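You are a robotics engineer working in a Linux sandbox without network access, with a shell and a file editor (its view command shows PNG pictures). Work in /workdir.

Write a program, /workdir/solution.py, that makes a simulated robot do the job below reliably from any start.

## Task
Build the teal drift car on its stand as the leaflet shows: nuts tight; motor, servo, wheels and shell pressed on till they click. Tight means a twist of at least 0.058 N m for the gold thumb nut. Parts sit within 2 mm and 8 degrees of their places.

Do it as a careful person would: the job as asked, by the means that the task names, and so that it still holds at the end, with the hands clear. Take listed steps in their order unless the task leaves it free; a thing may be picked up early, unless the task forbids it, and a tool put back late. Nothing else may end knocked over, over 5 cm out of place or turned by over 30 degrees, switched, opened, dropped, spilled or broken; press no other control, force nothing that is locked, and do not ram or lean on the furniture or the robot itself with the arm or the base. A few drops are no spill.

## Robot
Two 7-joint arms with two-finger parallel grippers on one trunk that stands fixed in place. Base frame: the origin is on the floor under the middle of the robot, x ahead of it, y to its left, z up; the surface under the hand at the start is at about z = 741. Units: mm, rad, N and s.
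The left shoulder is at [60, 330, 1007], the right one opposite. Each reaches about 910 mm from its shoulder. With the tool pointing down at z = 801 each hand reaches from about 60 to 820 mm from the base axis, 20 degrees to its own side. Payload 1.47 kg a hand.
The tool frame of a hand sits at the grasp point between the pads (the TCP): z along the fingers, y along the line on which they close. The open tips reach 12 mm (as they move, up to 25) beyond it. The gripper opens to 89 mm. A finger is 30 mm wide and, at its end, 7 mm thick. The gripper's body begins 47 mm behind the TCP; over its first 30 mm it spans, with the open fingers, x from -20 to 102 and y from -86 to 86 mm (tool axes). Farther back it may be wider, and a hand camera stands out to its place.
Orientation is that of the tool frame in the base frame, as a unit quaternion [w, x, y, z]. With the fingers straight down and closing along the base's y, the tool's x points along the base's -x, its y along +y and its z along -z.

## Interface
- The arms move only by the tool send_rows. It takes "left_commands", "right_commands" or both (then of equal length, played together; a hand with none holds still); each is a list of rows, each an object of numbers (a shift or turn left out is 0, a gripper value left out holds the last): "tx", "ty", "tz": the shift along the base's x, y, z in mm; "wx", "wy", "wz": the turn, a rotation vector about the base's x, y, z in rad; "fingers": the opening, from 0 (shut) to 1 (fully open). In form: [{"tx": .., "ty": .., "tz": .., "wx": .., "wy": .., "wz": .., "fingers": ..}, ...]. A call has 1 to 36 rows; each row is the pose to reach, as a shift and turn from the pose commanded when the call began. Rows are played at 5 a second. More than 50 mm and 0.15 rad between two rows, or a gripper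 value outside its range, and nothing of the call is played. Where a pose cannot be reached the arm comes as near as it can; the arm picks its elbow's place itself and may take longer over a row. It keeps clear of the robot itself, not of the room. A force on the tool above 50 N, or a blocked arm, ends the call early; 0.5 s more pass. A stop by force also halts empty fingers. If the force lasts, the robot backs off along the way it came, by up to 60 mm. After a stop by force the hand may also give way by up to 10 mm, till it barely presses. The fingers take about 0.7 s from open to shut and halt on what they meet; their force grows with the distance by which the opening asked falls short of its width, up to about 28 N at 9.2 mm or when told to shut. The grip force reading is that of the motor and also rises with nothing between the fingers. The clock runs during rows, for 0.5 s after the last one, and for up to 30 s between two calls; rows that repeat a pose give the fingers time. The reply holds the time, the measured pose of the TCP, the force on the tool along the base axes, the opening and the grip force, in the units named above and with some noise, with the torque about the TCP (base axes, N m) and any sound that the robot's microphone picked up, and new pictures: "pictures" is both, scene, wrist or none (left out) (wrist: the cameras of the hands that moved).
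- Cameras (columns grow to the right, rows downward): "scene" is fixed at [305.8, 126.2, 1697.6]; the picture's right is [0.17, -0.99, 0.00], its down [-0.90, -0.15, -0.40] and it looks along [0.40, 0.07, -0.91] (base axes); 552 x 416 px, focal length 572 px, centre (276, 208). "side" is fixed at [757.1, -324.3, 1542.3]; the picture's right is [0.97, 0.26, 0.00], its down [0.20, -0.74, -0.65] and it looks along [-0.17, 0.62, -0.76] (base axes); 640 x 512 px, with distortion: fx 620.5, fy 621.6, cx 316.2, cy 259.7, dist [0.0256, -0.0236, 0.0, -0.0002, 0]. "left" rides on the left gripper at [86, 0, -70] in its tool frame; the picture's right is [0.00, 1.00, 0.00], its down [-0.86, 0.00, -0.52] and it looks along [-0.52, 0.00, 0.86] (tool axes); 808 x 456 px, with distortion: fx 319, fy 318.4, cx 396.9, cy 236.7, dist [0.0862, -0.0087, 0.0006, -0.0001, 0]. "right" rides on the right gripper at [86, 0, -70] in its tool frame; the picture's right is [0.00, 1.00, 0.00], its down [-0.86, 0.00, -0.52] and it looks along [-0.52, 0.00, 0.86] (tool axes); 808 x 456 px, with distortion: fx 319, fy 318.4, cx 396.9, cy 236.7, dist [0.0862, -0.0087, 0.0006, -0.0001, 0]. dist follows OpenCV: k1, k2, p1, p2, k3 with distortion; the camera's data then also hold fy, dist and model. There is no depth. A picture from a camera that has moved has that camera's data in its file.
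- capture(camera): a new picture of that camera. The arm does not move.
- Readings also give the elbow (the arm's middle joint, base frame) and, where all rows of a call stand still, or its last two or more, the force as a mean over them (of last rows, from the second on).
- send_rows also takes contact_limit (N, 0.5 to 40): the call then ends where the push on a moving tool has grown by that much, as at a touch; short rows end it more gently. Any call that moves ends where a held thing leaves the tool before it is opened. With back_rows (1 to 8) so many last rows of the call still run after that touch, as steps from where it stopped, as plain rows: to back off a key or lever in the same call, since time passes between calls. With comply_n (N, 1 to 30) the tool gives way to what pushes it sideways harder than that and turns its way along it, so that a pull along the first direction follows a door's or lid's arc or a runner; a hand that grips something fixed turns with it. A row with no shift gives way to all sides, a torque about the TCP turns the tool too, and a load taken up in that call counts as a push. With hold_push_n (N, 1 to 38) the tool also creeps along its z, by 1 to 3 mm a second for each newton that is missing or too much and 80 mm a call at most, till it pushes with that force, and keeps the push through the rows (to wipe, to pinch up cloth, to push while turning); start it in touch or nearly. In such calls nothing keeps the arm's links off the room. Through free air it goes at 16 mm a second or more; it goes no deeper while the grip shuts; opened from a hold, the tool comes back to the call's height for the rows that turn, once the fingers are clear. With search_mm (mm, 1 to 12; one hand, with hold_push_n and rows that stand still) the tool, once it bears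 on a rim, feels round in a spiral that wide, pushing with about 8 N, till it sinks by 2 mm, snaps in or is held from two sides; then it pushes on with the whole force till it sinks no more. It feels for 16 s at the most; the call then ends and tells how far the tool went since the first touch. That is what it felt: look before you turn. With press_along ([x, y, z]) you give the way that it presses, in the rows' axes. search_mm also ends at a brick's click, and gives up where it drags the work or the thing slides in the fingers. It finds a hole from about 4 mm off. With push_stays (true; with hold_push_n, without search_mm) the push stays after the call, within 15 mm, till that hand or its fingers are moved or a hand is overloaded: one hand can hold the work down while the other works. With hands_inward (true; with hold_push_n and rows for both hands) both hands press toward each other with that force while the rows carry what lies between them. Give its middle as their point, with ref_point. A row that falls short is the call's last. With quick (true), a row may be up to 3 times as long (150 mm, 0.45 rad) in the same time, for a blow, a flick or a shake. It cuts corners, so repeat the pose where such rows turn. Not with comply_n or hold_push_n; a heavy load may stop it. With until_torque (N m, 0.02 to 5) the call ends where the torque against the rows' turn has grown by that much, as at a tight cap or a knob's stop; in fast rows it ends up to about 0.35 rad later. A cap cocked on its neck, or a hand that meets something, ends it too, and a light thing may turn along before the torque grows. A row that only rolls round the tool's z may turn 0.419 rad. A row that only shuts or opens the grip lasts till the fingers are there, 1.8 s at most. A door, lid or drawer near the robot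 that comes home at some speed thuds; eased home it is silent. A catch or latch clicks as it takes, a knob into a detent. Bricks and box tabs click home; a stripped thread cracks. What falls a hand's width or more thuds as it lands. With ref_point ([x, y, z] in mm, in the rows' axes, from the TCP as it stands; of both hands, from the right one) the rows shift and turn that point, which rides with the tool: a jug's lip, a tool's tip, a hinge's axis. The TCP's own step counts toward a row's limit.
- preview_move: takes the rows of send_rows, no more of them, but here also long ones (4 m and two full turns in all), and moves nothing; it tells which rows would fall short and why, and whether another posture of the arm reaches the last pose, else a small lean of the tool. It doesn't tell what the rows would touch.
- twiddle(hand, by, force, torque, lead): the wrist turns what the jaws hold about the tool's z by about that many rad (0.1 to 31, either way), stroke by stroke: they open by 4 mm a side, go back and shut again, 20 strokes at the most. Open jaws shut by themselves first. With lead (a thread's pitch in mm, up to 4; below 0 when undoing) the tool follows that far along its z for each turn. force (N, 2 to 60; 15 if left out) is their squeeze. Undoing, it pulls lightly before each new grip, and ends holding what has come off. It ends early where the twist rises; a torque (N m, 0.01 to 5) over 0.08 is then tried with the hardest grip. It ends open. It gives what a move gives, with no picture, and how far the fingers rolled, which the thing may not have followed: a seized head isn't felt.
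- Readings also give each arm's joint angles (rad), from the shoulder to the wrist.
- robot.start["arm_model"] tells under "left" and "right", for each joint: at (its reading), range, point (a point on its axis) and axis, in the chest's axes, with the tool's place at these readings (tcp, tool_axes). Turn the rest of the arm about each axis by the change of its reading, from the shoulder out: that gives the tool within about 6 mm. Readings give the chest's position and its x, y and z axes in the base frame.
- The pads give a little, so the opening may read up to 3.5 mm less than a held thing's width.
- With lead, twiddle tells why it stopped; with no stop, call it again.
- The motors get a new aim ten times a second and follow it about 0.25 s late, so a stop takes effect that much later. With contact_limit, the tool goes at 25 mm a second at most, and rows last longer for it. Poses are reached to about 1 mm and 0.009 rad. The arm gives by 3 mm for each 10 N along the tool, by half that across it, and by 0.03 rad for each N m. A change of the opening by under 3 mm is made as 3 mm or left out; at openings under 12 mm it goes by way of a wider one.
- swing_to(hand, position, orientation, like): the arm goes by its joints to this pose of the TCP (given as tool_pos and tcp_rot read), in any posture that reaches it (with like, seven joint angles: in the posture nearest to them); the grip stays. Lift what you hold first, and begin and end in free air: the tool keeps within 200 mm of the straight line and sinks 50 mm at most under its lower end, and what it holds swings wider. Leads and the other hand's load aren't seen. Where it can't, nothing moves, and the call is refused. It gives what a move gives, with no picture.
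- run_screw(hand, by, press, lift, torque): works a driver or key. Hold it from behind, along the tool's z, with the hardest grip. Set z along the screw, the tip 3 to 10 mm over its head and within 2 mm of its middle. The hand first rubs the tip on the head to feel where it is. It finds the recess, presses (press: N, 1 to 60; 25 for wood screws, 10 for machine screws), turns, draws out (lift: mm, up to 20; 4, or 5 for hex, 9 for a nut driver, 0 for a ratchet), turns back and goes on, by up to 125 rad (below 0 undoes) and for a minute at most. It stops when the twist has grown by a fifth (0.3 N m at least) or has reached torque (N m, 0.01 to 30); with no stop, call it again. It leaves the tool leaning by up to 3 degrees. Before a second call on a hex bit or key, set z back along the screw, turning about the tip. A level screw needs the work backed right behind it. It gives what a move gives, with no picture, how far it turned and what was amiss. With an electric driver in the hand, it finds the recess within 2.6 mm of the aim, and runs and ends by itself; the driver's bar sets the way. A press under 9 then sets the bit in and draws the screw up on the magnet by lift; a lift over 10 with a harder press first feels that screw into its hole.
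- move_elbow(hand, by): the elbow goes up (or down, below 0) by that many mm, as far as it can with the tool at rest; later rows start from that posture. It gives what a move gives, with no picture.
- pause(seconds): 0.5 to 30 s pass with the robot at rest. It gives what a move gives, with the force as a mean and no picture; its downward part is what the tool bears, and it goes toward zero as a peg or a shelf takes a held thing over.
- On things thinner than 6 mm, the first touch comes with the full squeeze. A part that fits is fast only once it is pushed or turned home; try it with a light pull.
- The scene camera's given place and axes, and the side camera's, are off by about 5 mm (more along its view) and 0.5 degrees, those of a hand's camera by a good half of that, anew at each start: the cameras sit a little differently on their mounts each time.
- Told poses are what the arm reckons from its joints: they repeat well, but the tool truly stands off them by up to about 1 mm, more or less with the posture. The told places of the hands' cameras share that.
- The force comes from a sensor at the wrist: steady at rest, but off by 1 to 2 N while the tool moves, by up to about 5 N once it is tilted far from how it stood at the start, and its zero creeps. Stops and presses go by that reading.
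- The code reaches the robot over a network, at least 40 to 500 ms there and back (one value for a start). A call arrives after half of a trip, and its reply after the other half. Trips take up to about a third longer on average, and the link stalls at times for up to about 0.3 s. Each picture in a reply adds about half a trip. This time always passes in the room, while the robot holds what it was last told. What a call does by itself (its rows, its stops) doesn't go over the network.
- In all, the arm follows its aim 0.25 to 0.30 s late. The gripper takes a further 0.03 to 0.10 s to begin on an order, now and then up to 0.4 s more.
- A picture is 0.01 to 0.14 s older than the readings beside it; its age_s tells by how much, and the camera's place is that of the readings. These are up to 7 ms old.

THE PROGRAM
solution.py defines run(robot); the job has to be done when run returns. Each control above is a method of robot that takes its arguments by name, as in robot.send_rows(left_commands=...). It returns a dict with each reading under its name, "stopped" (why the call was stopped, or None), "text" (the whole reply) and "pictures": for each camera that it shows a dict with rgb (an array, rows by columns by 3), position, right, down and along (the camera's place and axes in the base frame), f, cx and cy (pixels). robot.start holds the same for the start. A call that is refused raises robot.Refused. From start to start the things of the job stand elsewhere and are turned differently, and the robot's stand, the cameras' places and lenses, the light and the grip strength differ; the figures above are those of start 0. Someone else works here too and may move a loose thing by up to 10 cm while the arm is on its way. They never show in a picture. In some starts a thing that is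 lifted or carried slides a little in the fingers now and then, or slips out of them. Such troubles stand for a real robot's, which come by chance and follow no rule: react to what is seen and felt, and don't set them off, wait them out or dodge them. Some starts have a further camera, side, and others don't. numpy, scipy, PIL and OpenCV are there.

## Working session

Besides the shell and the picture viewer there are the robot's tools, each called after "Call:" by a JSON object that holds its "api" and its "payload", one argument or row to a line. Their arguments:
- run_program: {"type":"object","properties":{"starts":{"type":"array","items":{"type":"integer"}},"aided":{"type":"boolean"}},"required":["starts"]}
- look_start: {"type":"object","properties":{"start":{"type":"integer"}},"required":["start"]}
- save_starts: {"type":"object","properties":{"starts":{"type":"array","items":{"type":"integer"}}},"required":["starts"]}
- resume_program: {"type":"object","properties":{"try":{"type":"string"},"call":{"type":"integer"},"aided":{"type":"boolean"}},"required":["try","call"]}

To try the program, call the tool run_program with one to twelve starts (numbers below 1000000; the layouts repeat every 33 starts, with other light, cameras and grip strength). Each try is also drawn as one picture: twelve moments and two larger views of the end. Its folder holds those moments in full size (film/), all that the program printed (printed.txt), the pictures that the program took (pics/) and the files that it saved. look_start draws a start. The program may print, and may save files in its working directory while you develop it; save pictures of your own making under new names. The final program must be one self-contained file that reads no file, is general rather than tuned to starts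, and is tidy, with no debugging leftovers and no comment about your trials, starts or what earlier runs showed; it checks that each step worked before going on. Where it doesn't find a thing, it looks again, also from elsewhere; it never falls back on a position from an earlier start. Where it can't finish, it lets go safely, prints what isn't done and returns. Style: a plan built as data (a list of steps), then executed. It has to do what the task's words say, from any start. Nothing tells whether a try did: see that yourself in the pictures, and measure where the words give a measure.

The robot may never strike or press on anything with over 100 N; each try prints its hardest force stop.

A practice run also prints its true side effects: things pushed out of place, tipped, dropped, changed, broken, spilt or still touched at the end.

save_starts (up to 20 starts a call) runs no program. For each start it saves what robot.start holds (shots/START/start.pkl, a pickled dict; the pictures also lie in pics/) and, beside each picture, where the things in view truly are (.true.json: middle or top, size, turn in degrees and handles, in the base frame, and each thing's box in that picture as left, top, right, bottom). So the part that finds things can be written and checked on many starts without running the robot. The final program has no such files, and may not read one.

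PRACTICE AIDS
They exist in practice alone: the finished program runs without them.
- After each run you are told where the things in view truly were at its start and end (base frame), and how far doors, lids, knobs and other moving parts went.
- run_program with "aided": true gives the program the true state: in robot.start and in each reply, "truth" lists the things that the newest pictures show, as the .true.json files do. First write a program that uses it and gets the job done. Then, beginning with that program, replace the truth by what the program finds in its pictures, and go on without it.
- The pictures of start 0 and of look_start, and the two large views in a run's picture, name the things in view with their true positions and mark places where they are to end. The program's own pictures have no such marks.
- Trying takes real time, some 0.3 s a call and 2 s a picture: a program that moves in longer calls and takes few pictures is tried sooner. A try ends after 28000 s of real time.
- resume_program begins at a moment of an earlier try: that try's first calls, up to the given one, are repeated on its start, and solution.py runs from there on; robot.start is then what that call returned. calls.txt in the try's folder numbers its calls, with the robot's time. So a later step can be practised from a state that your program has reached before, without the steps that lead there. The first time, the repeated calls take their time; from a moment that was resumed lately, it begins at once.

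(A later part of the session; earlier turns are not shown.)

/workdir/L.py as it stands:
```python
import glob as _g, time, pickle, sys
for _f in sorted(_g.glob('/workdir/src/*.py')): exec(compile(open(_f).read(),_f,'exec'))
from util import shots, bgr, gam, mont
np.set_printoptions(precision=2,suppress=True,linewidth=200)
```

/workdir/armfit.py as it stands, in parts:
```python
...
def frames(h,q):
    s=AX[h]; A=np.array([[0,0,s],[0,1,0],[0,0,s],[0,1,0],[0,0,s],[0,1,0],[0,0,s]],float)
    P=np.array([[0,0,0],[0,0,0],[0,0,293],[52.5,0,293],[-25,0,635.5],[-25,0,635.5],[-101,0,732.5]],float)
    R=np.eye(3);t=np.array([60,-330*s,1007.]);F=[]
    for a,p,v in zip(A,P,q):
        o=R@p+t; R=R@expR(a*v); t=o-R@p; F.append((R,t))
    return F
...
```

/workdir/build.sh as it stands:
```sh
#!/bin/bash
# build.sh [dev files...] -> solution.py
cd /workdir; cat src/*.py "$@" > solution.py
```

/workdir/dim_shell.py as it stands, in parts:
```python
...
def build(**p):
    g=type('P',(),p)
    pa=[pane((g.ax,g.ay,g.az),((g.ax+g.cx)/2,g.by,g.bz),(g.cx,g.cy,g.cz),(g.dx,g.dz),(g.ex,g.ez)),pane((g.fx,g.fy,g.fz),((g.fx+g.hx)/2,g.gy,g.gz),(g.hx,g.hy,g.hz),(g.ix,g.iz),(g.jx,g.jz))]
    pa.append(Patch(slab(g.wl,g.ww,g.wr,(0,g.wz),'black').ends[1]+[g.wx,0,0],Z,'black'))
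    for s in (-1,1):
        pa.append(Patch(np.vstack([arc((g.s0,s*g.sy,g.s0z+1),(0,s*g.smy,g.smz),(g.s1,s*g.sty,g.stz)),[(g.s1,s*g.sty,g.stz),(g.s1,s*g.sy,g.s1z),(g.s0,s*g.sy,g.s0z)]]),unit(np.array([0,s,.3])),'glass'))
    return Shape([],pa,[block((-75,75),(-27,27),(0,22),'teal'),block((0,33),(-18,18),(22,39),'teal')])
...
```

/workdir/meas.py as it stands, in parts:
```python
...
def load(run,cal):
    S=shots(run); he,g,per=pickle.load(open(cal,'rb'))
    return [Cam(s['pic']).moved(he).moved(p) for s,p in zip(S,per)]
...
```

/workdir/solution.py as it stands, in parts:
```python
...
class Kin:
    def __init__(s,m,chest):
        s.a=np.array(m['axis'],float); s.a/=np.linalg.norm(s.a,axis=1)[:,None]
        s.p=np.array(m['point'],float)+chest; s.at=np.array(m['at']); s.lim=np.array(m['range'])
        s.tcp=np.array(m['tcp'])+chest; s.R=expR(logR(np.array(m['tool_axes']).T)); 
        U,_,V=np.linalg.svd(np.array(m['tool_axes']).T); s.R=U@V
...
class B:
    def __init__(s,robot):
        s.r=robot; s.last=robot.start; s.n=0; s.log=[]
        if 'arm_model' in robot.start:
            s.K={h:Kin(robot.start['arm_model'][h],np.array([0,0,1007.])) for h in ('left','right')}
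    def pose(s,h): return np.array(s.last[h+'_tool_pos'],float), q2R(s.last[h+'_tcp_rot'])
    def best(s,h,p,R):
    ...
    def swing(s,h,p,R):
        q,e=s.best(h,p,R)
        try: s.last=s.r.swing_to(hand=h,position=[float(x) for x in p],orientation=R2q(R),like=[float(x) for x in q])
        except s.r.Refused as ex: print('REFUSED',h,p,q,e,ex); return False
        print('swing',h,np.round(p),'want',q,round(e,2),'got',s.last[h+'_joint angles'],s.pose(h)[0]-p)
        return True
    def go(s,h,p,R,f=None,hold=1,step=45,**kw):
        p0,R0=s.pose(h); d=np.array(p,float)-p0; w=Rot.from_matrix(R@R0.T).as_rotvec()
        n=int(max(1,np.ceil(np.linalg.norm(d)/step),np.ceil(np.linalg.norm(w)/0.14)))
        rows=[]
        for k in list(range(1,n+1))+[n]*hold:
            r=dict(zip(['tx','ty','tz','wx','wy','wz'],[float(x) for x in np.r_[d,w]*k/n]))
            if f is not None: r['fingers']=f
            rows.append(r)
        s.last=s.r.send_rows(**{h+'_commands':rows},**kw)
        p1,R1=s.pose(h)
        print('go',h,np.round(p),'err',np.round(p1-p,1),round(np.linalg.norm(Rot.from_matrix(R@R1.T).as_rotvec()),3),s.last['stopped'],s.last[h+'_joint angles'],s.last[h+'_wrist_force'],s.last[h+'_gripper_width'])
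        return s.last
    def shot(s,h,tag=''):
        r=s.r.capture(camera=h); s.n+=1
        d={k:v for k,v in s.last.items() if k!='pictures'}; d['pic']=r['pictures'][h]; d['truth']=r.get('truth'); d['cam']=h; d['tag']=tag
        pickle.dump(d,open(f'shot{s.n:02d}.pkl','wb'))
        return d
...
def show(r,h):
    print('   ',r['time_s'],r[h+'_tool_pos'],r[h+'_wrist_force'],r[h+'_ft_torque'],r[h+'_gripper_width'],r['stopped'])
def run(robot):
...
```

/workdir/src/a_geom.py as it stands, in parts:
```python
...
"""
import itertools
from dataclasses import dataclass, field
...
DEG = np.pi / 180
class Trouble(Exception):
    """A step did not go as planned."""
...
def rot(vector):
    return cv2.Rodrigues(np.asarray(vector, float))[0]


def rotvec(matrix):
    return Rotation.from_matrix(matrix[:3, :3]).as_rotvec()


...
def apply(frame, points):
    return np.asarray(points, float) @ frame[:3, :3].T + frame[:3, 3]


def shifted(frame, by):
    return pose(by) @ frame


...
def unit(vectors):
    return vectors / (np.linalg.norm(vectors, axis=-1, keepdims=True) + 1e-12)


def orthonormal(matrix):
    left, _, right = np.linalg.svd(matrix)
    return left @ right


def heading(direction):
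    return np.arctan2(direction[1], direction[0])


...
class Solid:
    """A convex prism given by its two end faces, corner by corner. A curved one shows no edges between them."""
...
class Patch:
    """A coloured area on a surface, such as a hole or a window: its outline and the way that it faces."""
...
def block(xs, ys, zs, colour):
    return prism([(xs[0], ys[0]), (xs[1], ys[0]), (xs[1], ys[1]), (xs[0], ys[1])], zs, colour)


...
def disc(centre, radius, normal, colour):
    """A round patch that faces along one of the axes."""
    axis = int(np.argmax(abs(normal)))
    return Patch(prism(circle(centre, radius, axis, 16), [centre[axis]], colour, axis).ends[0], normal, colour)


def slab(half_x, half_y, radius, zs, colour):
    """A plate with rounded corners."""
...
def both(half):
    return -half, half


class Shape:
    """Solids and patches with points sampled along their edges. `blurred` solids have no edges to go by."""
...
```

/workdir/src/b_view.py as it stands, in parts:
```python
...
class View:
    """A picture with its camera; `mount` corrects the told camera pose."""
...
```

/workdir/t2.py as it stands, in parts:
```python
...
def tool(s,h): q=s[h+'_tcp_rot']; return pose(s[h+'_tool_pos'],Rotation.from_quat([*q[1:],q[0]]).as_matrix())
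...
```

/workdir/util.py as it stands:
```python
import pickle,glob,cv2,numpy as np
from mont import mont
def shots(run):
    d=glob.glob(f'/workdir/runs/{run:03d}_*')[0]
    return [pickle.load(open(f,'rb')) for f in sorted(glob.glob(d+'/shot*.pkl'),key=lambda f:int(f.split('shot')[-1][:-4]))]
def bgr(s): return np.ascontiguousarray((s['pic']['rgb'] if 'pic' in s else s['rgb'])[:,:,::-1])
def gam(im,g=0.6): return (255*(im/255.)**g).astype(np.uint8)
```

View /workdir/v/m.png

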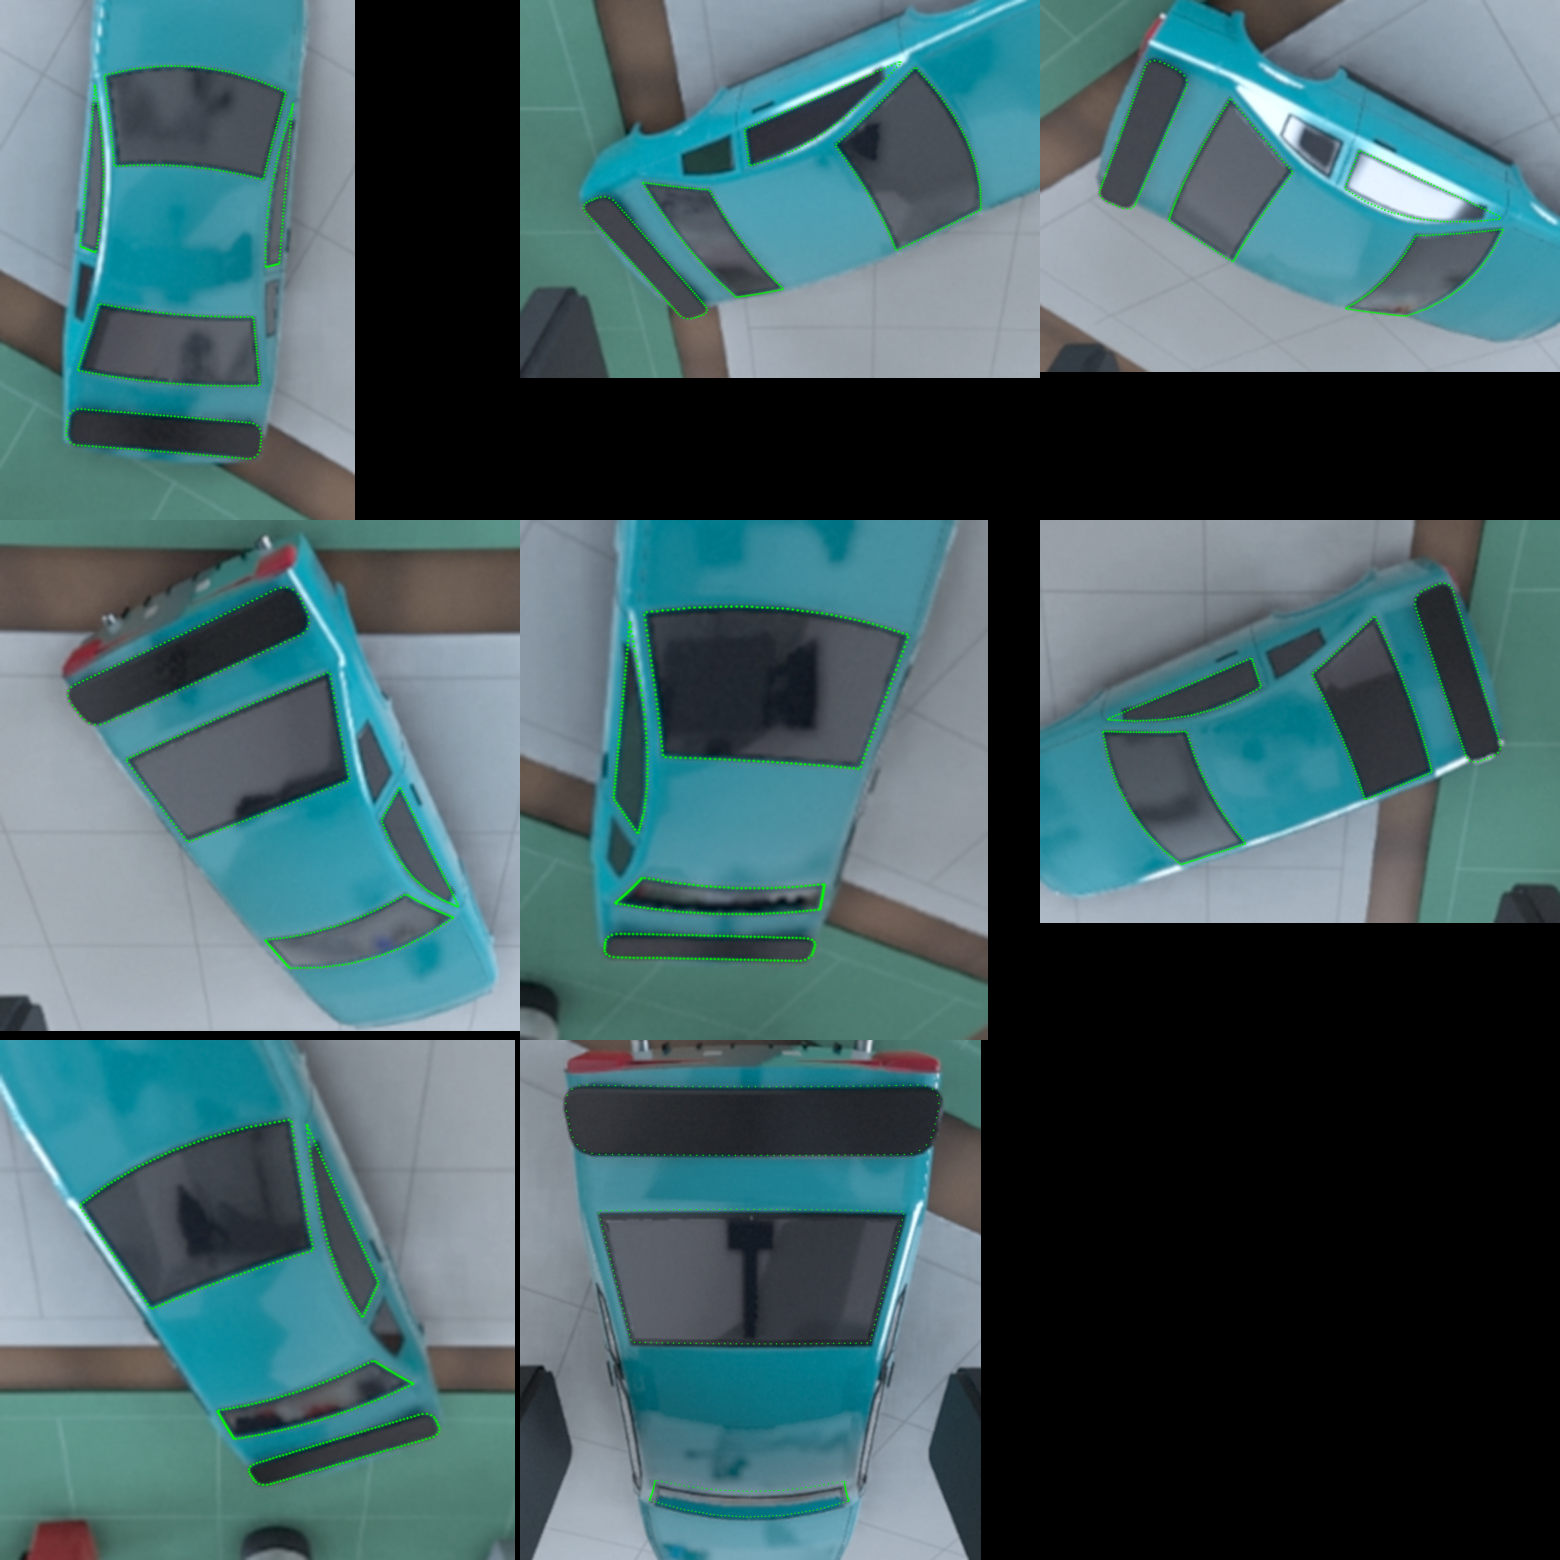

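```bash
cd /workdir
cat > src/d_kit.py <<'E'


# ---------------------------------------------------------------- the kit

@dataclass
class Grip:
    """Two opposite faces of a part: the axis across them, where they lie on it, and points spread over them."""
    axis: int
    span: tuple
    face: np.ndarray


def flat_grip(axis, span, first, second):
    """Faces that cover these ranges of the two axes after the grip's axis."""
    a, b = np.meshgrid(*(np.linspace(low, high, 17)[1::2] for low, high in (first, second)))
    return Grip(axis, span, np.roll(np.c_[a.ravel(), b.ravel(), np.full(64, np.mean(span))], axis + 1, axis=1))


@dataclass(eq=False)
class Kind:
    """A kind of part. Its frame has z up as it is to sit; the first grip is the one to fit it with."""
    name: str
    colour: str
    shape: Shape
    spans: list
    grips: list = ()
    spins: int = 1
    rests: tuple = ()

    def turns(self):
        """The turns about z that leave the part as it was."""
        return np.array([pose(turn=Z * 2 * np.pi * k / self.spins) for k in range(self.spins)])

    @property
    def middle(self):
        return (self.shape.corners.min(0) + self.shape.corners.max(0)) / 2


def brick(name, colour, half_x, half_y, height, radius, patches=()):
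    xs, ys, zs = both(half_x), both(half_y), (0, height)
    grips = [flat_grip(0, xs, both(half_y - radius / 2), zs), flat_grip(1, ys, zs, both(half_x - radius))]
    return Kind(name, colour, Shape([slab(half_x, half_y, radius, zs, colour)], patches), [(xs, ys, zs)], grips, 2)


def arc(start, middle, stop):
    share = np.linspace(-1, 1, 7)[:-1, None]
    start, middle, stop = np.array([start, middle, stop], float)
    return middle + share * (stop - start) / 2 + share ** 2 * ((start + stop) / 2 - middle)


def pane(front, side, rear, nose, tail):
    """A window across the shell, from three points of its right edge and the middles of its other two."""
    front, side, rear, mirror = np.array([front, side, rear, (1, -1, 1)], float)
    outline = [arc(front * mirror, nose, front), arc(front, side, rear), arc(rear, tail, rear * mirror),
               arc(rear * mirror, side * mirror, front * mirror)]
    return Patch(np.vstack(outline), unit(np.cross(rear - front, Y)), 'glass')


def shell_shape():
    def section(x, low, foot, top, high):
        return [(x, -foot, low), (x, foot, low), (x, top, high), (x, -top, high)]

    body = [(-76, 1, 25, 23, 14), (-62, 0, 28, 26, 22), (-31, 0, 29, 28, 27.5), (58, 0, 29, 27, 30), (76, 4, 27, 26, 30)]
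    cabin = [(-30, 27, 27, 26, 27.5), (-2, 27, 28, 20, 40), (35, 27, 28, 20.5, 39.5), (56, 27, 27, 25, 30.4)]
    solids = [Solid(np.array([section(*a), section(*b)], float), 'teal')
              for run in (body, cabin) for a, b in zip(run, run[1:])]
    patches = [pane((-27.7, 26.2, 28.6), (-15, 23, 35), (-2.2, 20.2, 40.8), (-32.4, 0, 30.2), (-3.9, 0, 42.2)),
               pane((35.1, 20.9, 40.3), (45.6, 23.4, 36), (56.1, 25.8, 31.1), (35.9, 0, 41.7), (57.2, 0, 32.7)),
               Patch(slab(5, 27.2, 3.1, [32.5], 'black').ends[0] + 71.2 * X, Z, 'black')]
    return Shape([], patches, solids, 1.5)


def chassis_solids():
    solids = [block(both(72.4), both(14.9), (0, FLOOR), 'black')]
    for x, half_x, half_y in ((-32.07, 6, 12), (-5.6, 7.9, 22), (12.9, 8, 13.5), (62.47, 8, 12.5)):
        for s in (-1, 1):
            solids += [block((x + s * half_x, x + s * (half_x + 1.1)), both(half_y + 1.1), (FLOOR, 5.3), 'black'),
                       block((x - half_x, x + half_x), (s * half_y, s * (half_y + 1.1)), (FLOOR, 5.3), 'black')]
    solids += [block(xs, both(8.9), (FLOOR, 14.9), 'blue') for xs in ((-52.05, -38.6), (39.4, 52.4))]
    solids += [rod((x, 0, 0), 2.7, (14.9, 24.6), 'black') for x in POSTS]
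    for x in STUDS:
        solids += [rod((x, 0, 0), 3.27, (FLOOR, SHOULDER), 'blue'), rod((x, 0, 0), 2, (SHOULDER, 22.6), 'metal')]
    for s in (-1, 1):
        solids += [block((-72.4, -61.5), (s * 14.9, s * 16.9), (0, FLOOR), 'black'),
                   block((-17.2, 21.35), (s * 14.9, s * 25), (0, FLOOR), 'black'),
                   block((-21.1, 25.1), (s * 25.5, s * 29), (-4, 3.3), 'metal'),
                   rod((-67.55, s * 10, 0), 1.5, (FLOOR, 12.2), 'metal')]
        for x in AXLES:
            solids += [block((x - 2.3, x + 2.3), (s * 16.2, s * 19), (2.6, 14.8), 'blue'),
                       rod((x, 0, AXLE_Z), 3.8, (s * 19, s * 21.5), 'metal', 1),
                       rod((x, 0, AXLE_Z), 1.35, (s * 21.5, s * 26.8), 'metal', 1)]
    return solids + [rod((53.2, 0, 9.25), 7.1, (-15, -13), 'metal', 1)]


def spans_of(solids):
    return [tuple(zip(solid.ends.min((0, 1)), solid.ends.max((0, 1)))) for solid in solids]


FLOOR, SHOULDER, AXLE_Z = 1.86, 13.57, 9.38
POSTS, STUDS, AXLES = (-46.04, 49.44), (-19.06, 27.42), (-46.03, 44.97)
SPRINGS = [((x - 7, x + 3), both(16), (2, 16)) for x in AXLES]
STAND = [(both(56), both(35), (-55, -49)), (both(25), both(25), (-55, 0))]
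CHASSIS = Kind('chassis', 'blue', Shape(chassis_solids(), spacing=1.5), spans_of(chassis_solids()) + SPRINGS + STAND)

MOTOR = Kind('motor', 'orange',
             Shape([block(both(11.83), both(7.38), (0, 3.84), 'black'), rod((0, 0, 8.83), 7.02, both(11.41), 'orange', 0),
                    rod((0, 0, 8.83), 2.74, (13.94, 16.23), 'gold', 0)]),
             [(both(11.8), both(7.4), (0, 15.9)), ((11.8, 16.2), both(2.8), (6, 11.6))],
             [flat_grip(0, (-11.41, 16.23), both(2.3), (6.5, 11.1)), flat_grip(1, both(7.2), (1, 9.5), both(11))])
SERVO = Kind('servo', 'blue',
             Shape([block(both(11.28), both(5.19), (0, 12.47), 'blue'), rod((5.79, 0, 0), 4.38, (12.83, 14.27), 'white')]),
             [(both(11.3), both(5.3), (0, 14.3))],
             [flat_grip(0, both(11.3), both(5), (0, 12.4)), flat_grip(1, both(5.3), (0, 12.4), both(11))])
CONTROLLER = brick('speed controller', 'green', 12.7, 7.05, 10.85, 0.9)
BATTERY = brick('battery', 'yellow', 21.35, 7.2, 10.3, 1.3)
BUMPER = brick('bumper', 'pink', 20.95, 4.96, 9.76, 3.4, [disc((x, 0, 9.77), 1.89, Z, 'black') for x in both(10)])
DECK = Kind('top deck', 'red',
            Shape([slab(28.08, 8.02, 4, (0, 1.6), 'red')], [disc((x, 0, 1.61), 2.2, Z, 'black') for x in both(23.15)]),
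            [(both(28), both(8), (0, 1.6))], [flat_grip(1, both(8), (0, 1.6), both(14))], 2)
NUT = Kind('nut', 'gold', Shape([rod((0, 0, 0), 6.42, (2, 11.77), 'gold')], [disc((0, 0, 11.78), 1.93, Z, 'black')],
                                [rod((0, 0, 0), 4, (0, 2), 'gold')]),
           [(both(6.4), both(4.5), (0, 11.8)), (both(4.5), both(6.4), (0, 11.8))],
           [flat_grip(0, both(6.4), both(2), (2, 11.8))], 24)
WHEEL = Kind('wheel', 'black', Shape([rod((0, 0, 0), 12.5, both(4.5), 'black')]),
             [(both(12.5), both(6), both(4.5)), (both(6), both(12.5), both(4.5)), (both(10), both(10), both(4.5))],
             [flat_grip(0, both(12.5), both(2.5), both(4))], 24)
SHELL = Kind('shell', 'teal', shell_shape(), [(both(78), both(30), (0, 32)), ((-25, 55), both(25), (32, 43))],
             [flat_grip(1, both(29.5), (8, 26), both(16))])
E
cat > src/e_arm.py <<'E'


# ---------------------------------------------------------------- boxes and the robot's own shape

class Boxes:
    """Oriented boxes, made from (x, y, z) ranges in a frame."""

    def __init__(self, spans=(), frame=np.eye(4)):
        spans = np.array(spans, float).reshape(-1, 3, 2)
        self.centres, self.halves = apply(frame, spans.mean(2)), np.ptp(spans, axis=2) / 2
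        self.axes = np.broadcast_to(frame[:3, :3], (len(spans), 3, 3))

    def __add__(self, other):
        total = Boxes()
        for name in ('centres', 'halves', 'axes'):
            setattr(total, name, np.concatenate([getattr(self, name), getattr(other, name)]))
        return total

    def distance(self, points):
        """From each point to each box."""
        beyond = abs(np.einsum('...mc,mck->...mk', points[..., None, :] - self.centres, self.axes)) - self.halves
        return np.linalg.norm(np.maximum(beyond, 0), axis=-1) + np.minimum(beyond.max(-1), 0)

    def clearance(self, spans, frames, most=20):
        """The least gap to boxes with these ranges in each of the frames, by separating axes."""
        own = Boxes(spans)
        centres = np.einsum('nck,hk->nhc', frames[:, :3, :3], own.centres) + frames[:, None, :3, 3]
        close = self.distance(centres) - np.linalg.norm(own.halves, axis=1)[:, None] < most
        frame, mine, other = np.nonzero(close)
        turn = frames[frame, :3, :3].transpose(0, 2, 1)
        theirs = (turn @ self.axes[other]).transpose(0, 2, 1)
        offset = turn @ (self.centres[other] - centres[frame, mine])[..., None]
        crossed = np.cross(np.eye(3)[:, None], theirs[:, None]).reshape(-1, 9, 3)
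        crossed = np.where(abs(crossed).max(2, keepdims=True) > 1e-3, unit(crossed), X)
        ways = np.concatenate([np.broadcast_to(np.eye(3), theirs.shape), theirs, crossed], 1)
        gaps = (abs(ways @ offset) - abs(ways) @ own.halves[mine, :, None]
                - abs(ways @ theirs.transpose(0, 2, 1)) @ self.halves[other, :, None])
        least = np.full(len(frames), float(most))
        np.minimum.at(least, frame, gaps.max((1, 2), initial=-np.inf))
        return least


WIDEST = 88.8
CAMERA = pose((86, 0, -70), np.array([Y, (-0.856, 0, -0.517), (-0.517, 0, 0.856)]).T)
LINKS = [(1, (0, 0, 0), (0, 75, 0), 55), (1, (0, 80, 20), (0, 80, 110), 50), (1, (0, 80, 110), (0, 0, 190), 50),
         (2, (0, 0, 190), (52, 0, 293), 52), (3, (52, 0, 293), (52, 75, 293), 50), (3, (52, 75, 293), (0, 75, 370), 48),
         (3, (0, 75, 370), (-25, 0, 400), 48), (4, (-25, 0, 400), (-25, 0, 480), 45),
         (4, (-25, 0, 480), (-25, 68, 570), 32), (4, (-25, 62, 570), (-25, 62, 645), 36),
         (5, (-25, 0, 635), (-101, 0, 635), 50), (6, (-101, 0, 610), (-101, 0, 730), 42)]


def tip_depth(width):
    """How far the finger tips reach beyond the TCP at that opening."""
    return np.sqrt(55 ** 2 - (width / 2 - 8.93) ** 2) - 29.74


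def pad_spans(narrow, wide):
    """The room that the pads take as they move between two openings, in the tool's frame."""
    depths = tip_depth(np.linspace(narrow, wide, 5))
    tip, root, inner, outer = depths.max(), depths.min() - 39, narrow / 2, wide / 2
    layers = [(15, outer + 6.5, tip - 2.5), (12.5, outer + 6.5, tip), (8.5, outer + 11.5, tip - 7.5)]
    return [(both(x), (s * inner, s * y), (root, z)) for x, y, z in layers for s in (-1, 1)]


def hand_spans(narrow, wide):
    """The same for the whole hand; all but the pads are given some mm to spare."""
    tip = tip_depth(np.linspace(narrow, wide, 5)).max()
    knuckles = [(both(17), (s * (narrow / 2 - 4), s * (wide / 2 + 26)), (-60, tip - 28)) for s in (-1, 1)]
    return pad_spans(narrow, wide) + knuckles + [
        (both(20), both(max(wide / 2 + 46, 66)), (-85, tip - 45)), (both(42), both(56), (-150, -43)),
        ((-62, 0), both(24), (-125, -66)), ((0, 80), both(12), (-115, -62)), ((64, 108), both(22), (-96, -46))]


class Kinematics:
    """An arm's joints as screws, taken back to the posture in which all of them read zero."""

    def __init__(self, model, chest):
        self.limits = np.array(model['range'], float)
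        self.set_screws(unit(np.array(model['axis'], float)), np.array(model['point'], float) + chest)
        back = self.links(-np.array([model['at']], float))[0]
        self.tool = back[6] @ pose(np.array(model['tcp']) + chest, orthonormal(np.array(model['tool_axes']).T))
        self.set_screws((back[:, :3, :3] @ self.axes[..., None])[..., 0],
                        np.array([apply(frame, point) for frame, point in zip(back, self.points)]))
        self.shoulder = self.points[1]
        mirror = np.array([1, np.sign(self.shoulder[1]), 1])
        balls = [(link - 1, *(self.shoulder + mirror * point), 1, radius)
                 for link, start, stop, radius in LINKS for point in np.linspace(start, stop, 4)]
        self.balls = np.array(balls)

    def set_screws(self, axes, points):
        self.axes, self.points, self.screws = axes, points, np.zeros((7, 4, 4))
        self.screws[:, :3, :3] = np.cross(np.eye(3), axes[:, None])
        self.screws[:, :3, 3] = np.cross(points, axes)

    def links(self, joints):
        """How each link has moved from the zero posture, for each row of joint angles."""
        angles = joints[..., None, None]
        moves = np.eye(4) + np.sin(angles) * self.screws + (1 - np.cos(angles)) * (self.screws @ self.screws)
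        for k in range(1, 7):
            moves[:, k] = moves[:, k - 1] @ moves[:, k]
        return moves

    def forward(self, joints):
        """The tool's poses and Jacobians."""
        links = self.links(joints)
        tools = links[:, 6] @ self.tool
        axes = (links[..., :3, :3] @ self.axes[..., None])[..., 0]
        points = (links[..., :3, :3] @ self.points[..., None])[..., 0] + links[..., :3, 3]
        return tools, np.concatenate([np.cross(axes, tools[:, None, :3, 3] - points), axes], 2).transpose(0, 2, 1)

    def seeds(self, goals, swivel):
        """Postures to start the search from: elbow up, the tool down and turned like the goal."""
        side, away = self.axes[0, 2], goals[:, :3, 3] - self.shoulder
        joints = np.tile([0, 0.5, swivel, 1.5, 0, 1.1, 0], (len(goals), 1))
        joints[:, 0] = np.sign(side) * heading(away.T) - 0.7 * swivel
        relative = self.forward(joints)[0][:, :3, :3].transpose(0, 2, 1) @ goals[:, :3, :3]
        roll = np.arctan2(relative[:, 1, 0] - relative[:, 0, 1], relative[:, 0, 0] + relative[:, 1, 1])
        joints[:, 6] = roll * np.sign(self.axes[6] @ self.tool[:3, 2])
        return joints

    def solve(self, goals, joints, rounds=16):
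        """Postures for the goals that keep the third joint of the given ones, and which of them get there."""
        joints, free = np.array(joints, float), [0, 1, 3, 4, 5, 6]
        for _ in range(rounds):
            tools, slopes = self.forward(joints)
            slopes = slopes[:, :, free] / np.repeat([300, 1], 3)[:, None]
            errors = np.c_[(goals[:, :3, 3] - tools[:, :3, 3]) / 300,
                           Rotation.from_matrix(goals[:, :3, :3] @ tools[:, :3, :3].transpose(0, 2, 1)).as_rotvec()]
            across, size = slopes.transpose(0, 2, 1), (errors ** 2).sum(1)
            step = np.linalg.solve(across @ slopes + (1e-4 + 0.1 * size[:, None, None]) * np.eye(6),
                                   across @ errors[..., None])[..., 0]
            joints[:, free] += step / np.maximum(1, abs(step).max(1, keepdims=True) / 0.5)
            joints = np.clip(joints, self.limits[:, 0] + 0.1, self.limits[:, 1] - 0.1)
            joints[:, 3] = np.maximum(joints[:, 3], 0.62)
        return joints, size < 1e-6

    def clearance(self, joints, boxes):
        """The least gap between the arm's links and the boxes, for each posture."""
        centres = self.links(joints)[:, self.balls[:, 0].astype(int), :3] @ self.balls[:, 1:5, None]
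        return (boxes.distance(centres[..., 0]).min(2) - self.balls[:, 5]).min(1)


# ---------------------------------------------------------------- moving an arm

STIFFNESS = np.array([1000, 1000, 700, 700, 400, 400, 400]) * 1e3


class Arm:
    """One arm: where it was sent (`aim`), where it is (`tool`), and what it feels."""

    def __init__(self, robot, hand):
        self.robot, self.hand = robot, hand
        self.model = Kinematics(robot.start['arm_model'][hand], np.round(robot.start['chest position']))
        self.mount, self.calibrated = np.eye(4), False
        self.zero, self.sounds = np.zeros(3), ''
        self.note(robot.start)
        self.aim, self.opening = self.tool, WIDEST

    def note(self, reply):
        def read(name):
            return np.array(reply[f'{self.hand}_{name}'], float)

        self.tool = pose(read('tool_pos'), Rotation.from_quat(np.roll(read('tcp_rot'), -1)).as_matrix())
        self.joints, self.width = read('joint angles'), float(read('gripper_width'))
        self.raw_force, self.torque = read('wrist_force'), read('ft_torque')
        self.stopped, self.text = reply.get('stopped'), reply.get('text', '')

    @property
    def force(self):
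        return self.raw_force - self.zero

    def tare(self):
        self.zero = self.raw_force

    def follow(self, path, openings=None, **options):
        """Sends the tool through these poses, one a row. Returns whether it got to the end."""
        rows = [dict(zip(('tx', 'ty', 'tz', 'wx', 'wy', 'wz'), np.r_[
            target[:3, 3] - self.aim[:3, 3], rotvec(target[:3, :3] @ self.aim[:3, :3].T)].tolist())) for target in path]
        for row, opening in zip(rows, openings or ()):
            self.opening = float(np.clip(opening, 0, WIDEST))
            row['fingers'] = self.opening / WIDEST
        self.note(self.robot.send_rows(**{f'{self.hand}_commands': rows}, **options))
        self.aim = self.tool if self.stopped else path[-1]
        return not self.stopped

    def line(self, start, stop, speed):
        """The poses of a straight move at that many mm a second."""
        shift, turn = stop[:3, 3] - start[:3, 3], rotvec(stop[:3, :3] @ start[:3, :3].T)
        count = int(np.ceil(max(np.linalg.norm(shift) * 5 / speed, np.linalg.norm(turn) / 0.12, 1)))
        return [pose(start[:3, 3] + shift * k / count, rot(turn * k / count) @ start[:3, :3])
                for k in range(1, count + 1)]

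    def move(self, *goals, speed=100, **options):
        path = [self.aim]
        for goal in goals:
            path += self.line(path[-1], goal, speed)
        path = path[1:] + path[-1:]
        return all(self.follow(path[k:k + 36], **options) for k in range(0, len(path), 36))

    def grip(self, opening):
        self.follow([self.aim] * 2, [opening] * 2)

    def swing(self, goal, joints):
        quaternion = np.roll(Rotation.from_matrix(goal[:3, :3]).as_quat(), 1)
        self.note(self.robot.swing_to(hand=self.hand, position=goal[:3, 3].tolist(), orientation=quaternion.tolist(),
                                      like=joints.tolist()))
        self.aim = self.tool if self.stopped else goal
        return not self.stopped

    def braced(self, frame, force):
        """The pose to aim for so that the tool stays at `frame` while it pushes with that force."""
        slopes = self.model.forward(self.joints[None])[1][0]
        give = slopes @ (slopes[:3].T @ force / STIFFNESS)
        return pose(frame[:3, 3] + give[:3], rot(give[3:]) @ frame[:3, :3])

    def look(self):
        """A picture from the hand's camera, with the fingers as screens."""
        view = View(self.robot.capture(camera=self.hand)['pictures'][self.hand], self.mount)
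        fingers = [block(*span, 'black') for span in hand_spans(self.width, self.width)[:8]]
        view.screens, view.tool = [(Shape(fingers, spacing=50), self.tool)], self.tool
        return view
E
cat > t.py <<'E'
exec(open('L.py').read())
st=pickle.load(open('shots/9/start.pkl','rb'))
class R: start=st
for h in ('left','right'):
    a=Arm(R,h); K=a.model; print(K.axes.round(3),K.points-K.shoulder,K.tool,K.shoulder)
    print(gap(K.forward(a.joints[None])[0][0],a.tool))
    rng=np.random.default_rng(0); N=2000
    G=np.array([pose((rng.uniform(430,800),K.shoulder[1]+rng.uniform(-300,150),rng.uniform(760,900)),rot([*rng.uniform(-.5,.5,2),0])@rot(Z*rng.uniform(-3.14,3.14))@np.diag([1,-1,-1.])) for _ in range(N)])
    for r in (8,12,16,40):
        t=time.time(); q,ok=K.solve(G,K.seeds(G,0),r); print(r,ok.mean(),time.time()-t)
    q,ok=K.solve(G,K.seeds(G,.7)); print(ok.mean())
B=Boxes(CHASSIS.spans,pose((655,125,797))); t=time.time(); c=B.clearance(hand_spans(20,30),G); print(time.time()-t,c.min())
G[:,:3,3]=np.array([655,125,830])+rng.normal(0,10,(N,3));t=time.time(); c=B.clearance(hand_spans(20,30),G,3); print(time.time()-t,c.min(),(c>0).mean())
E
python3 t.py
```

```text
[[ 0.  0. -1.]
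 [ 0.  1. -0.]
 [ 0. -0. -1.]
 [ 0.  1.  0.]
 [ 0. -0. -1.]
 [-0.  1.  0.]
 [ 0.  0. -1.]] [[  -0.     -0.      0.  ]
 [   0.      0.      0.  ]
 [  -0.02    0.04  293.  ]
 [  52.5     0.04  292.98]
 [ -25.01    0.04  635.47]
 [ -25.01    0.04  635.47]
 [-101.02   -0.03  732.5 ]] [[  -1.      0.     -0.    -41.04]
 [  -0.     -1.     -0.    329.97]
 [  -0.     -0.      1.   1889.3 ]
 [   0.      0.      0.      1.  ]] [  60.  330. 1007.]
(np.float64(0.5370419177651583), np.float64(0.0015253671814222348))
8 0.758 0.09689903259277344
12 0.7595 0.1428368091583252
16 0.7595 0.1862328052520752
40 0.7595 0.46004271507263184
0.7585
[[ 0.  0.  1.]
 [ 0.  1. -0.]
 [ 0.  0.  1.]
 [-0.  1.  0.]
 [ 0. -0.  1.]
 [ 0.  1.  0.]
 [ 0.  0.  1.]] [[   0.      0.      0.  ]
 [   0.      0.      0.  ]
 [  -0.02   -0.03  293.01]
 [  52.52    0.04  292.97]
 [ -24.99    0.02  635.46]
 [ -24.99    0.02  635.46]
 [-100.97   -0.02  732.46]] [[  -1.     -0.      0.    -41.04]
 [   0.     -1.      0.   -330.03]
 [   0.      0.      1.   1889.26]
 [   0.      0.      0.      1.  ]] [  60. -330. 1007.]
(np.float64(0.5474947518480227), np.float64(0.0012380589428511708))
8 0.758 0.0912775993347168
12 0.7595 0.13742923736572266
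16 0.7595 0.18419814109802246
40 0.7595 0.4407682418823242
0.7535
0.24762773513793945 20.0
0.47398996353149414 -39.39230767512993 0.192
```

```bash
cd /workdir; sed -i 's/def solve(self, goals, joints, rounds=16)/def solve(self, goals, joints, rounds=12)/' src/e_arm.py
python3 - <<'E'
s=open('/workdir/src/d_kit.py').read()
s=s.replace('''    face: np.ndarray


def flat_grip(axis, span, first, second):''','''    face: np.ndarray
    depths: tuple

    @property
    def width(self):
        return self.span[1] - self.span[0]


def flat_grip(axis, span, first, second, depths=(-1, 0, 1, 2, 3, 4.5, 6, 8)):''')
s=s.replace('''    """Two opposite faces of a part: the axis across them, where they lie on it, and points spread over them."""''','''    """Two opposite faces of a part: the axis across them, where they lie on it, points spread over them,
    and how far beyond their middle the finger tips may reach."""''')
s=s.replace("axis + 1, axis=1))\n","axis + 1, axis=1),\n                depths)\n")
s=s.replace("[flat_grip(1, both(8), (0, 1.6), both(14))]","[flat_grip(1, both(8), (0, 1.6), both(14), (0.8, 1.2, 1.6))]")
s=s.replace("[flat_grip(1, both(29.5), (8, 26), both(16))])","""[flat_grip(1, both(29.5), (8, 26), both(16), (4, 7, 10, 13))])
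RACK = Kind('rack', 'tan', Shape([block(both(44), both(15), (0, 3), 'tan')]), [(both(44), both(15), (0, 3)), (both(38), both(7.5), (3, 9))])
REST = Kind('rest', 'tan', Shape([slab(21.4, 14.9, 2, (0, 3.3), 'tan')] + [block((s * 15, s * 18.6), both(12.9), (3.3, 11.05), 'tan') for s in (-1, 1)]),
            [(both(21.4), both(14.9), (0, 3.3))] + [((s * 15, s * 18.6), both(12.9), (3.3, 11.05)) for s in (-1, 1)])""")
open('/workdir/src/d_kit.py','w').write(s)
E
cat > src/f_plan.py <<'E'


# ---------------------------------------------------------------- the workplace

FINGERS_DOWN = np.diag([1.0, -1, -1])
HOVER = 45


@dataclass(eq=False)
class Thing:
    """Something that was seen; `held` is its pose in the tool's frame while a hand has it."""
    kind: Kind
    frame: np.ndarray
    views: list = field(default_factory=list)
    held: np.ndarray = None
    fitted: bool = False

    @property
    def middle(self):
        return apply(self.frame, self.kind.middle)

    def boxes(self):
        return Boxes(self.kind.spans, self.frame)


class Room:
    """The stand with what is round it, and the things on the table."""
    MAT = ((-165, 185), both(340))
    STAND_HEIGHT = 55

    def __init__(self, car):
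        self.car, self.level, self.things = car, car[2, 3] - self.STAND_HEIGHT, []

    def furniture(self):
        """The table, the wall, the leaflets that lean back behind the mat, and the next workplace."""
        corner = pose((*self.car[:2, 3], self.level))
        flat = [(both(900), both(1500), (-100, 0)), (both(900), (355, 500), (0, 1200)),
                ((-250, 205), (-1500, -355), (0, 50)), ((70, 170), (-450, -365), (0, 175))]
        leaning = [((0, 150), span, (0, 350)) for span in (both(190), (-900, -330))]
        return Boxes(flat, corner) + Boxes(leaning, corner @ pose((205, 0, -2), Y * 38 * DEG))

    def obstacles(self, without=None):
        others = [thing.boxes() for thing in self.things if thing is not without and thing.held is None]
        return sum(others, self.furniture() + Boxes(CHASSIS.spans, self.car))

    def mat_margin(self, place):
        """How far inside the mat's edge a place is."""
        return min(min(at - low, high - at) for at, (low, high) in zip(place - self.car[:3, 3], self.MAT))

    def surface(self, place):
        return self.level - 2 * (self.mat_margin(place) < 0)


# ---------------------------------------------------------------- grasps and ways

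@dataclass
class Stance:
    """A tool pose with the free pose that it is reached from, and the posture there."""
    tool: np.ndarray
    hover: np.ndarray
    joints: np.ndarray
    cost: float


@dataclass
class Take:
    """How to take a thing: the grip, the tool's pose in the thing's frame, the opening to come with."""
    arm: Arm
    grip: Grip
    grasp: np.ndarray
    opening: float
    stance: Stance
    cost: float


def grasps(grip, pitches, offsets):
    """Tool poses on a grip, in the part's frame, and what each costs for the part of the faces that it misses."""
    across, middle = np.eye(3)[grip.axis], grip.face.mean(0)
    poses, costs = [], []
    for side, pitch in itertools.product((1, -1), pitches):
        along = rot(across * pitch) @ -Z
        axes = np.array([np.cross(side * across, along), side * across, along]).T
        face = (grip.face - middle) @ axes
        for offset, depth in itertools.product(offsets, grip.depths):
            inside = np.c_[15 - abs(face[:, 0] - offset), depth - face[:, 2]]
            share = np.mean(np.clip(inside.min(1) + 0.5, 0, 1) * np.clip(inside.sum(1) - 2, 0, 1))
            if share > 0.28:
                poses.append(pose(middle + axes @ [offset, 0, depth - tip_depth(grip.width)], axes))
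                costs.append(3 * (1 - share) + 0.05 * abs(offset))
    return np.array(poses), np.array(costs)


def stances(arm, room, obstacles, tools, spans, ways, least=0.4):
    """For many tool poses: their costs (infinite where the hand or arm does not fit) and the postures at their hovers.

    `ways` holds, for each, the shifts by which the tool leaves it; the last one is the hover.
    """
    tilt = np.arccos(np.clip(-tools[:, 2, 2], -1, 1))
    costs = np.where(tilt < 95 * DEG, 1.2 * tilt + 1.5 * tilt ** 2, np.inf)
    passed = np.repeat(tools[:, None], ways.shape[1] + 1, 1)
    passed[:, 1:, :3, 3] += ways
    gaps = np.full(len(tools), 4.0)
    for k in range(passed.shape[1]):
        index = np.flatnonzero(np.isfinite(costs) & (gaps > least))
        gaps[index] = np.minimum(gaps[index], obstacles.clearance(spans, passed[index, k], 4))
    costs = np.where(gaps > least, costs + 1.6 * (1 - (gaps - least) / (4 - least)) ** 3, np.inf)
    extra, postures, furniture = np.full(len(tools), np.inf), np.zeros((len(tools), 7)), room.furniture()
    for swivel in (0, -0.4, 0.4, -0.8, 0.8, -1.2):
        index = np.flatnonzero(np.isfinite(costs) & (extra > abs(swivel) + 0.2))
        if not len(index):
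            break
        down, there = arm.model.solve(tools[index], arm.model.seeds(tools[index], swivel))
        up, above = arm.model.solve(passed[index, -1], down, 6)
        gap = np.minimum(arm.model.clearance(down, furniture), arm.model.clearance(up, furniture))
        cost = (abs(swivel) + np.clip(1 - (gap - 14) / 10, 0, 1) + 4 * np.maximum(abs(down[:, 6]) - 2.7, 0)
                + 3 * np.maximum(0.85 - np.minimum(down[:, 3], up[:, 3]), 0))
        better = there & above & (gap > 14) & (cost < extra[index])
        extra[index[better]], postures[index[better]] = cost[better], up[better]
    return costs + extra, passed[:, -1], postures


def table_ways(tools):
    """Off the table: straight up at first, then back along the fingers."""
    back = unit(Z * 0.3 - tools[:, :3, 2])
    return np.stack([Z * 12 + back * length for length in (0, 16, HOVER - 12)], 1)


def best_stances(arm, room, obstacles, frames, grasp_poses, spans, way=None, least=0.4):
    """For each grasp the best stance over the equivalent poses of the thing, and the number of that pose.

    `way` is the list of shifts by which the thing leaves a seat; without it the thing is on the table.
    """
    tools = (frames[None] @ grasp_poses[:, None]).reshape(-1, 4, 4)
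    ways = table_ways(tools) if way is None else np.broadcast_to(way, (len(tools), *np.shape(way)))
    costs, hovers, postures = stances(arm, room, obstacles, tools, spans, ways, least)
    best = costs.reshape(len(grasp_poses), -1).argmin(1)
    return [Stance(tools[k], hovers[k], postures[k], costs[k]) for k in best + len(frames) * np.arange(len(best))], best


def route(arm, room, goal, joints, load=None):
    """Poses and postures to swing through so that the arm, the hand and its load keep clear."""
    obstacles, furniture = room.obstacles(), room.furniture()
    spans = hand_spans(min(arm.width, arm.opening), max(arm.width, arm.opening))

    def gaps(postures):
        tools = arm.model.forward(postures)[0]
        gap = obstacles.clearance(spans, tools)
        if load is not None:
            gap = np.minimum(gap, obstacles.clearance(load.kind.spans, tools @ load.held))
        return np.minimum(gap, 1.5 * arm.model.clearance(postures, furniture))

    def raised(frame, posture):
        inward = unit((arm.model.shoulder - frame[:3, 3]) * [1, 1, 0])
        frames = [shifted(frame, by) for by in (50 * Z + 10 * inward, 120 * Z + 40 * inward)]
        high = pose((480, 0.55 * arm.model.shoulder[1], room.level + 250), frame[:3, :3])
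        frames = np.array(frames + [high, pose(high[:3, 3], FINGERS_DOWN)])
        postures, there = arm.model.solve(frames, np.vstack([[posture] * 3, arm.model.seeds(frames[3:], 0)]), 25)
        return list(zip(frames[there], postures[there]))

    nodes = [(arm.tool, arm.joints), (goal, joints)]
    nodes += raised(*nodes[0]) + raised(*nodes[1])
    margins = np.minimum(gaps(np.array([posture for _, posture in nodes])) - 2, 16)
    queue, done = [(0, [0])], set()
    while queue:
        length, path = heapq.heappop(queue)
        here = path[-1]
        if here in done:
            continue
        if len(path) > 1:
            postures = np.linspace(nodes[path[-2]][1], nodes[here][1], 25)
            tools = arm.model.forward(postures)[0][:, :3, 3]
            allowed = [margins[end] + 0.3 * np.linalg.norm(tools - nodes[end][0][:3, 3], axis=1) for end in (0, 1)]
            if (gaps(postures) < np.minimum(np.minimum(*allowed), 16)).any():
                continue
        if here == 1:
            return [nodes[k] for k in path[1:]]
        done.add(here)
        for k in set(range(len(nodes))) - done:
            heapq.heappush(queue, (length + 0.5 + abs(nodes[k][1] - nodes[here][1]).max(), path + [k]))
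    raise Trouble('no clear way for the arm')
E
sed -i 's/^import itertools/import heapq\nimport itertools/' src/a_geom.py
cat > t.py <<'E'
exec(open('L.py').read())
import json
for s in (9,0,1,2):
    st=pickle.load(open(f'shots/{s}/start.pkl','rb'))
    print(st['left_tool_pos'],st['left_joint angles'],st['right_tool_pos'],st['right_joint angles'])
S=shots(6); he=pickle.load(open('cal5.pkl','rb'))[0]
print([ (t['name'],t['centre'],t['yaw']) for t in S[15]['truth'] if 'wheel' in t['name']])
E
python3 t.py
```

```text
[415.3, 203.7, 1104.4] [0.363, -0.333, -0.017, 1.984, -0.007, 1.491, -2.794] [435.7, -154.3, 1054.9] [1.463, -0.367, -0.866, 2.011, -0.281, 1.382, -2.459]
[478.8, 378.5, 1074.1] [-1.923, -1.07, 1.025, 1.854, 0.906, 1.878, 2.253] [462.5, -12.9, 1036.5] [0.508, 0.115, 0.169, 1.705, -0.019, 1.323, -2.459]
[396.0, 239.5, 1072.2] [0.22, -0.443, 0.033, 2.166, 0.016, 1.419, -2.894] [373.0, -117.8, 1079.4] [0.949, -0.358, -0.29, 2.059, -0.101, 1.428, -2.45]
[420.1, 429.7, 1032.1] [-0.679, -0.38, 0.347, 2.206, 0.131, 1.297, 2.752] [386.6, -62.9, 1071.8] [0.675, -0.195, 0.009, 1.948, 0.002, 1.388, -2.457]
[('white-spoked kit wheel', [626.0, 185.0, 758.0], 4.0), ('white-spoked kit wheel', [670.0, 187.0, 758.0], 4.0), ('white-spoked kit wheel', [547.0, 29.0, 758.0], -171.0), ('white-spoked kit wheel', [590.0, 36.0, 758.0], -171.0), ('wheel rack', [568.0, 32.0, 746.0], -81.0), ('wheel rack', [647.0, 186.0, 746.0], -86.0)]
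```

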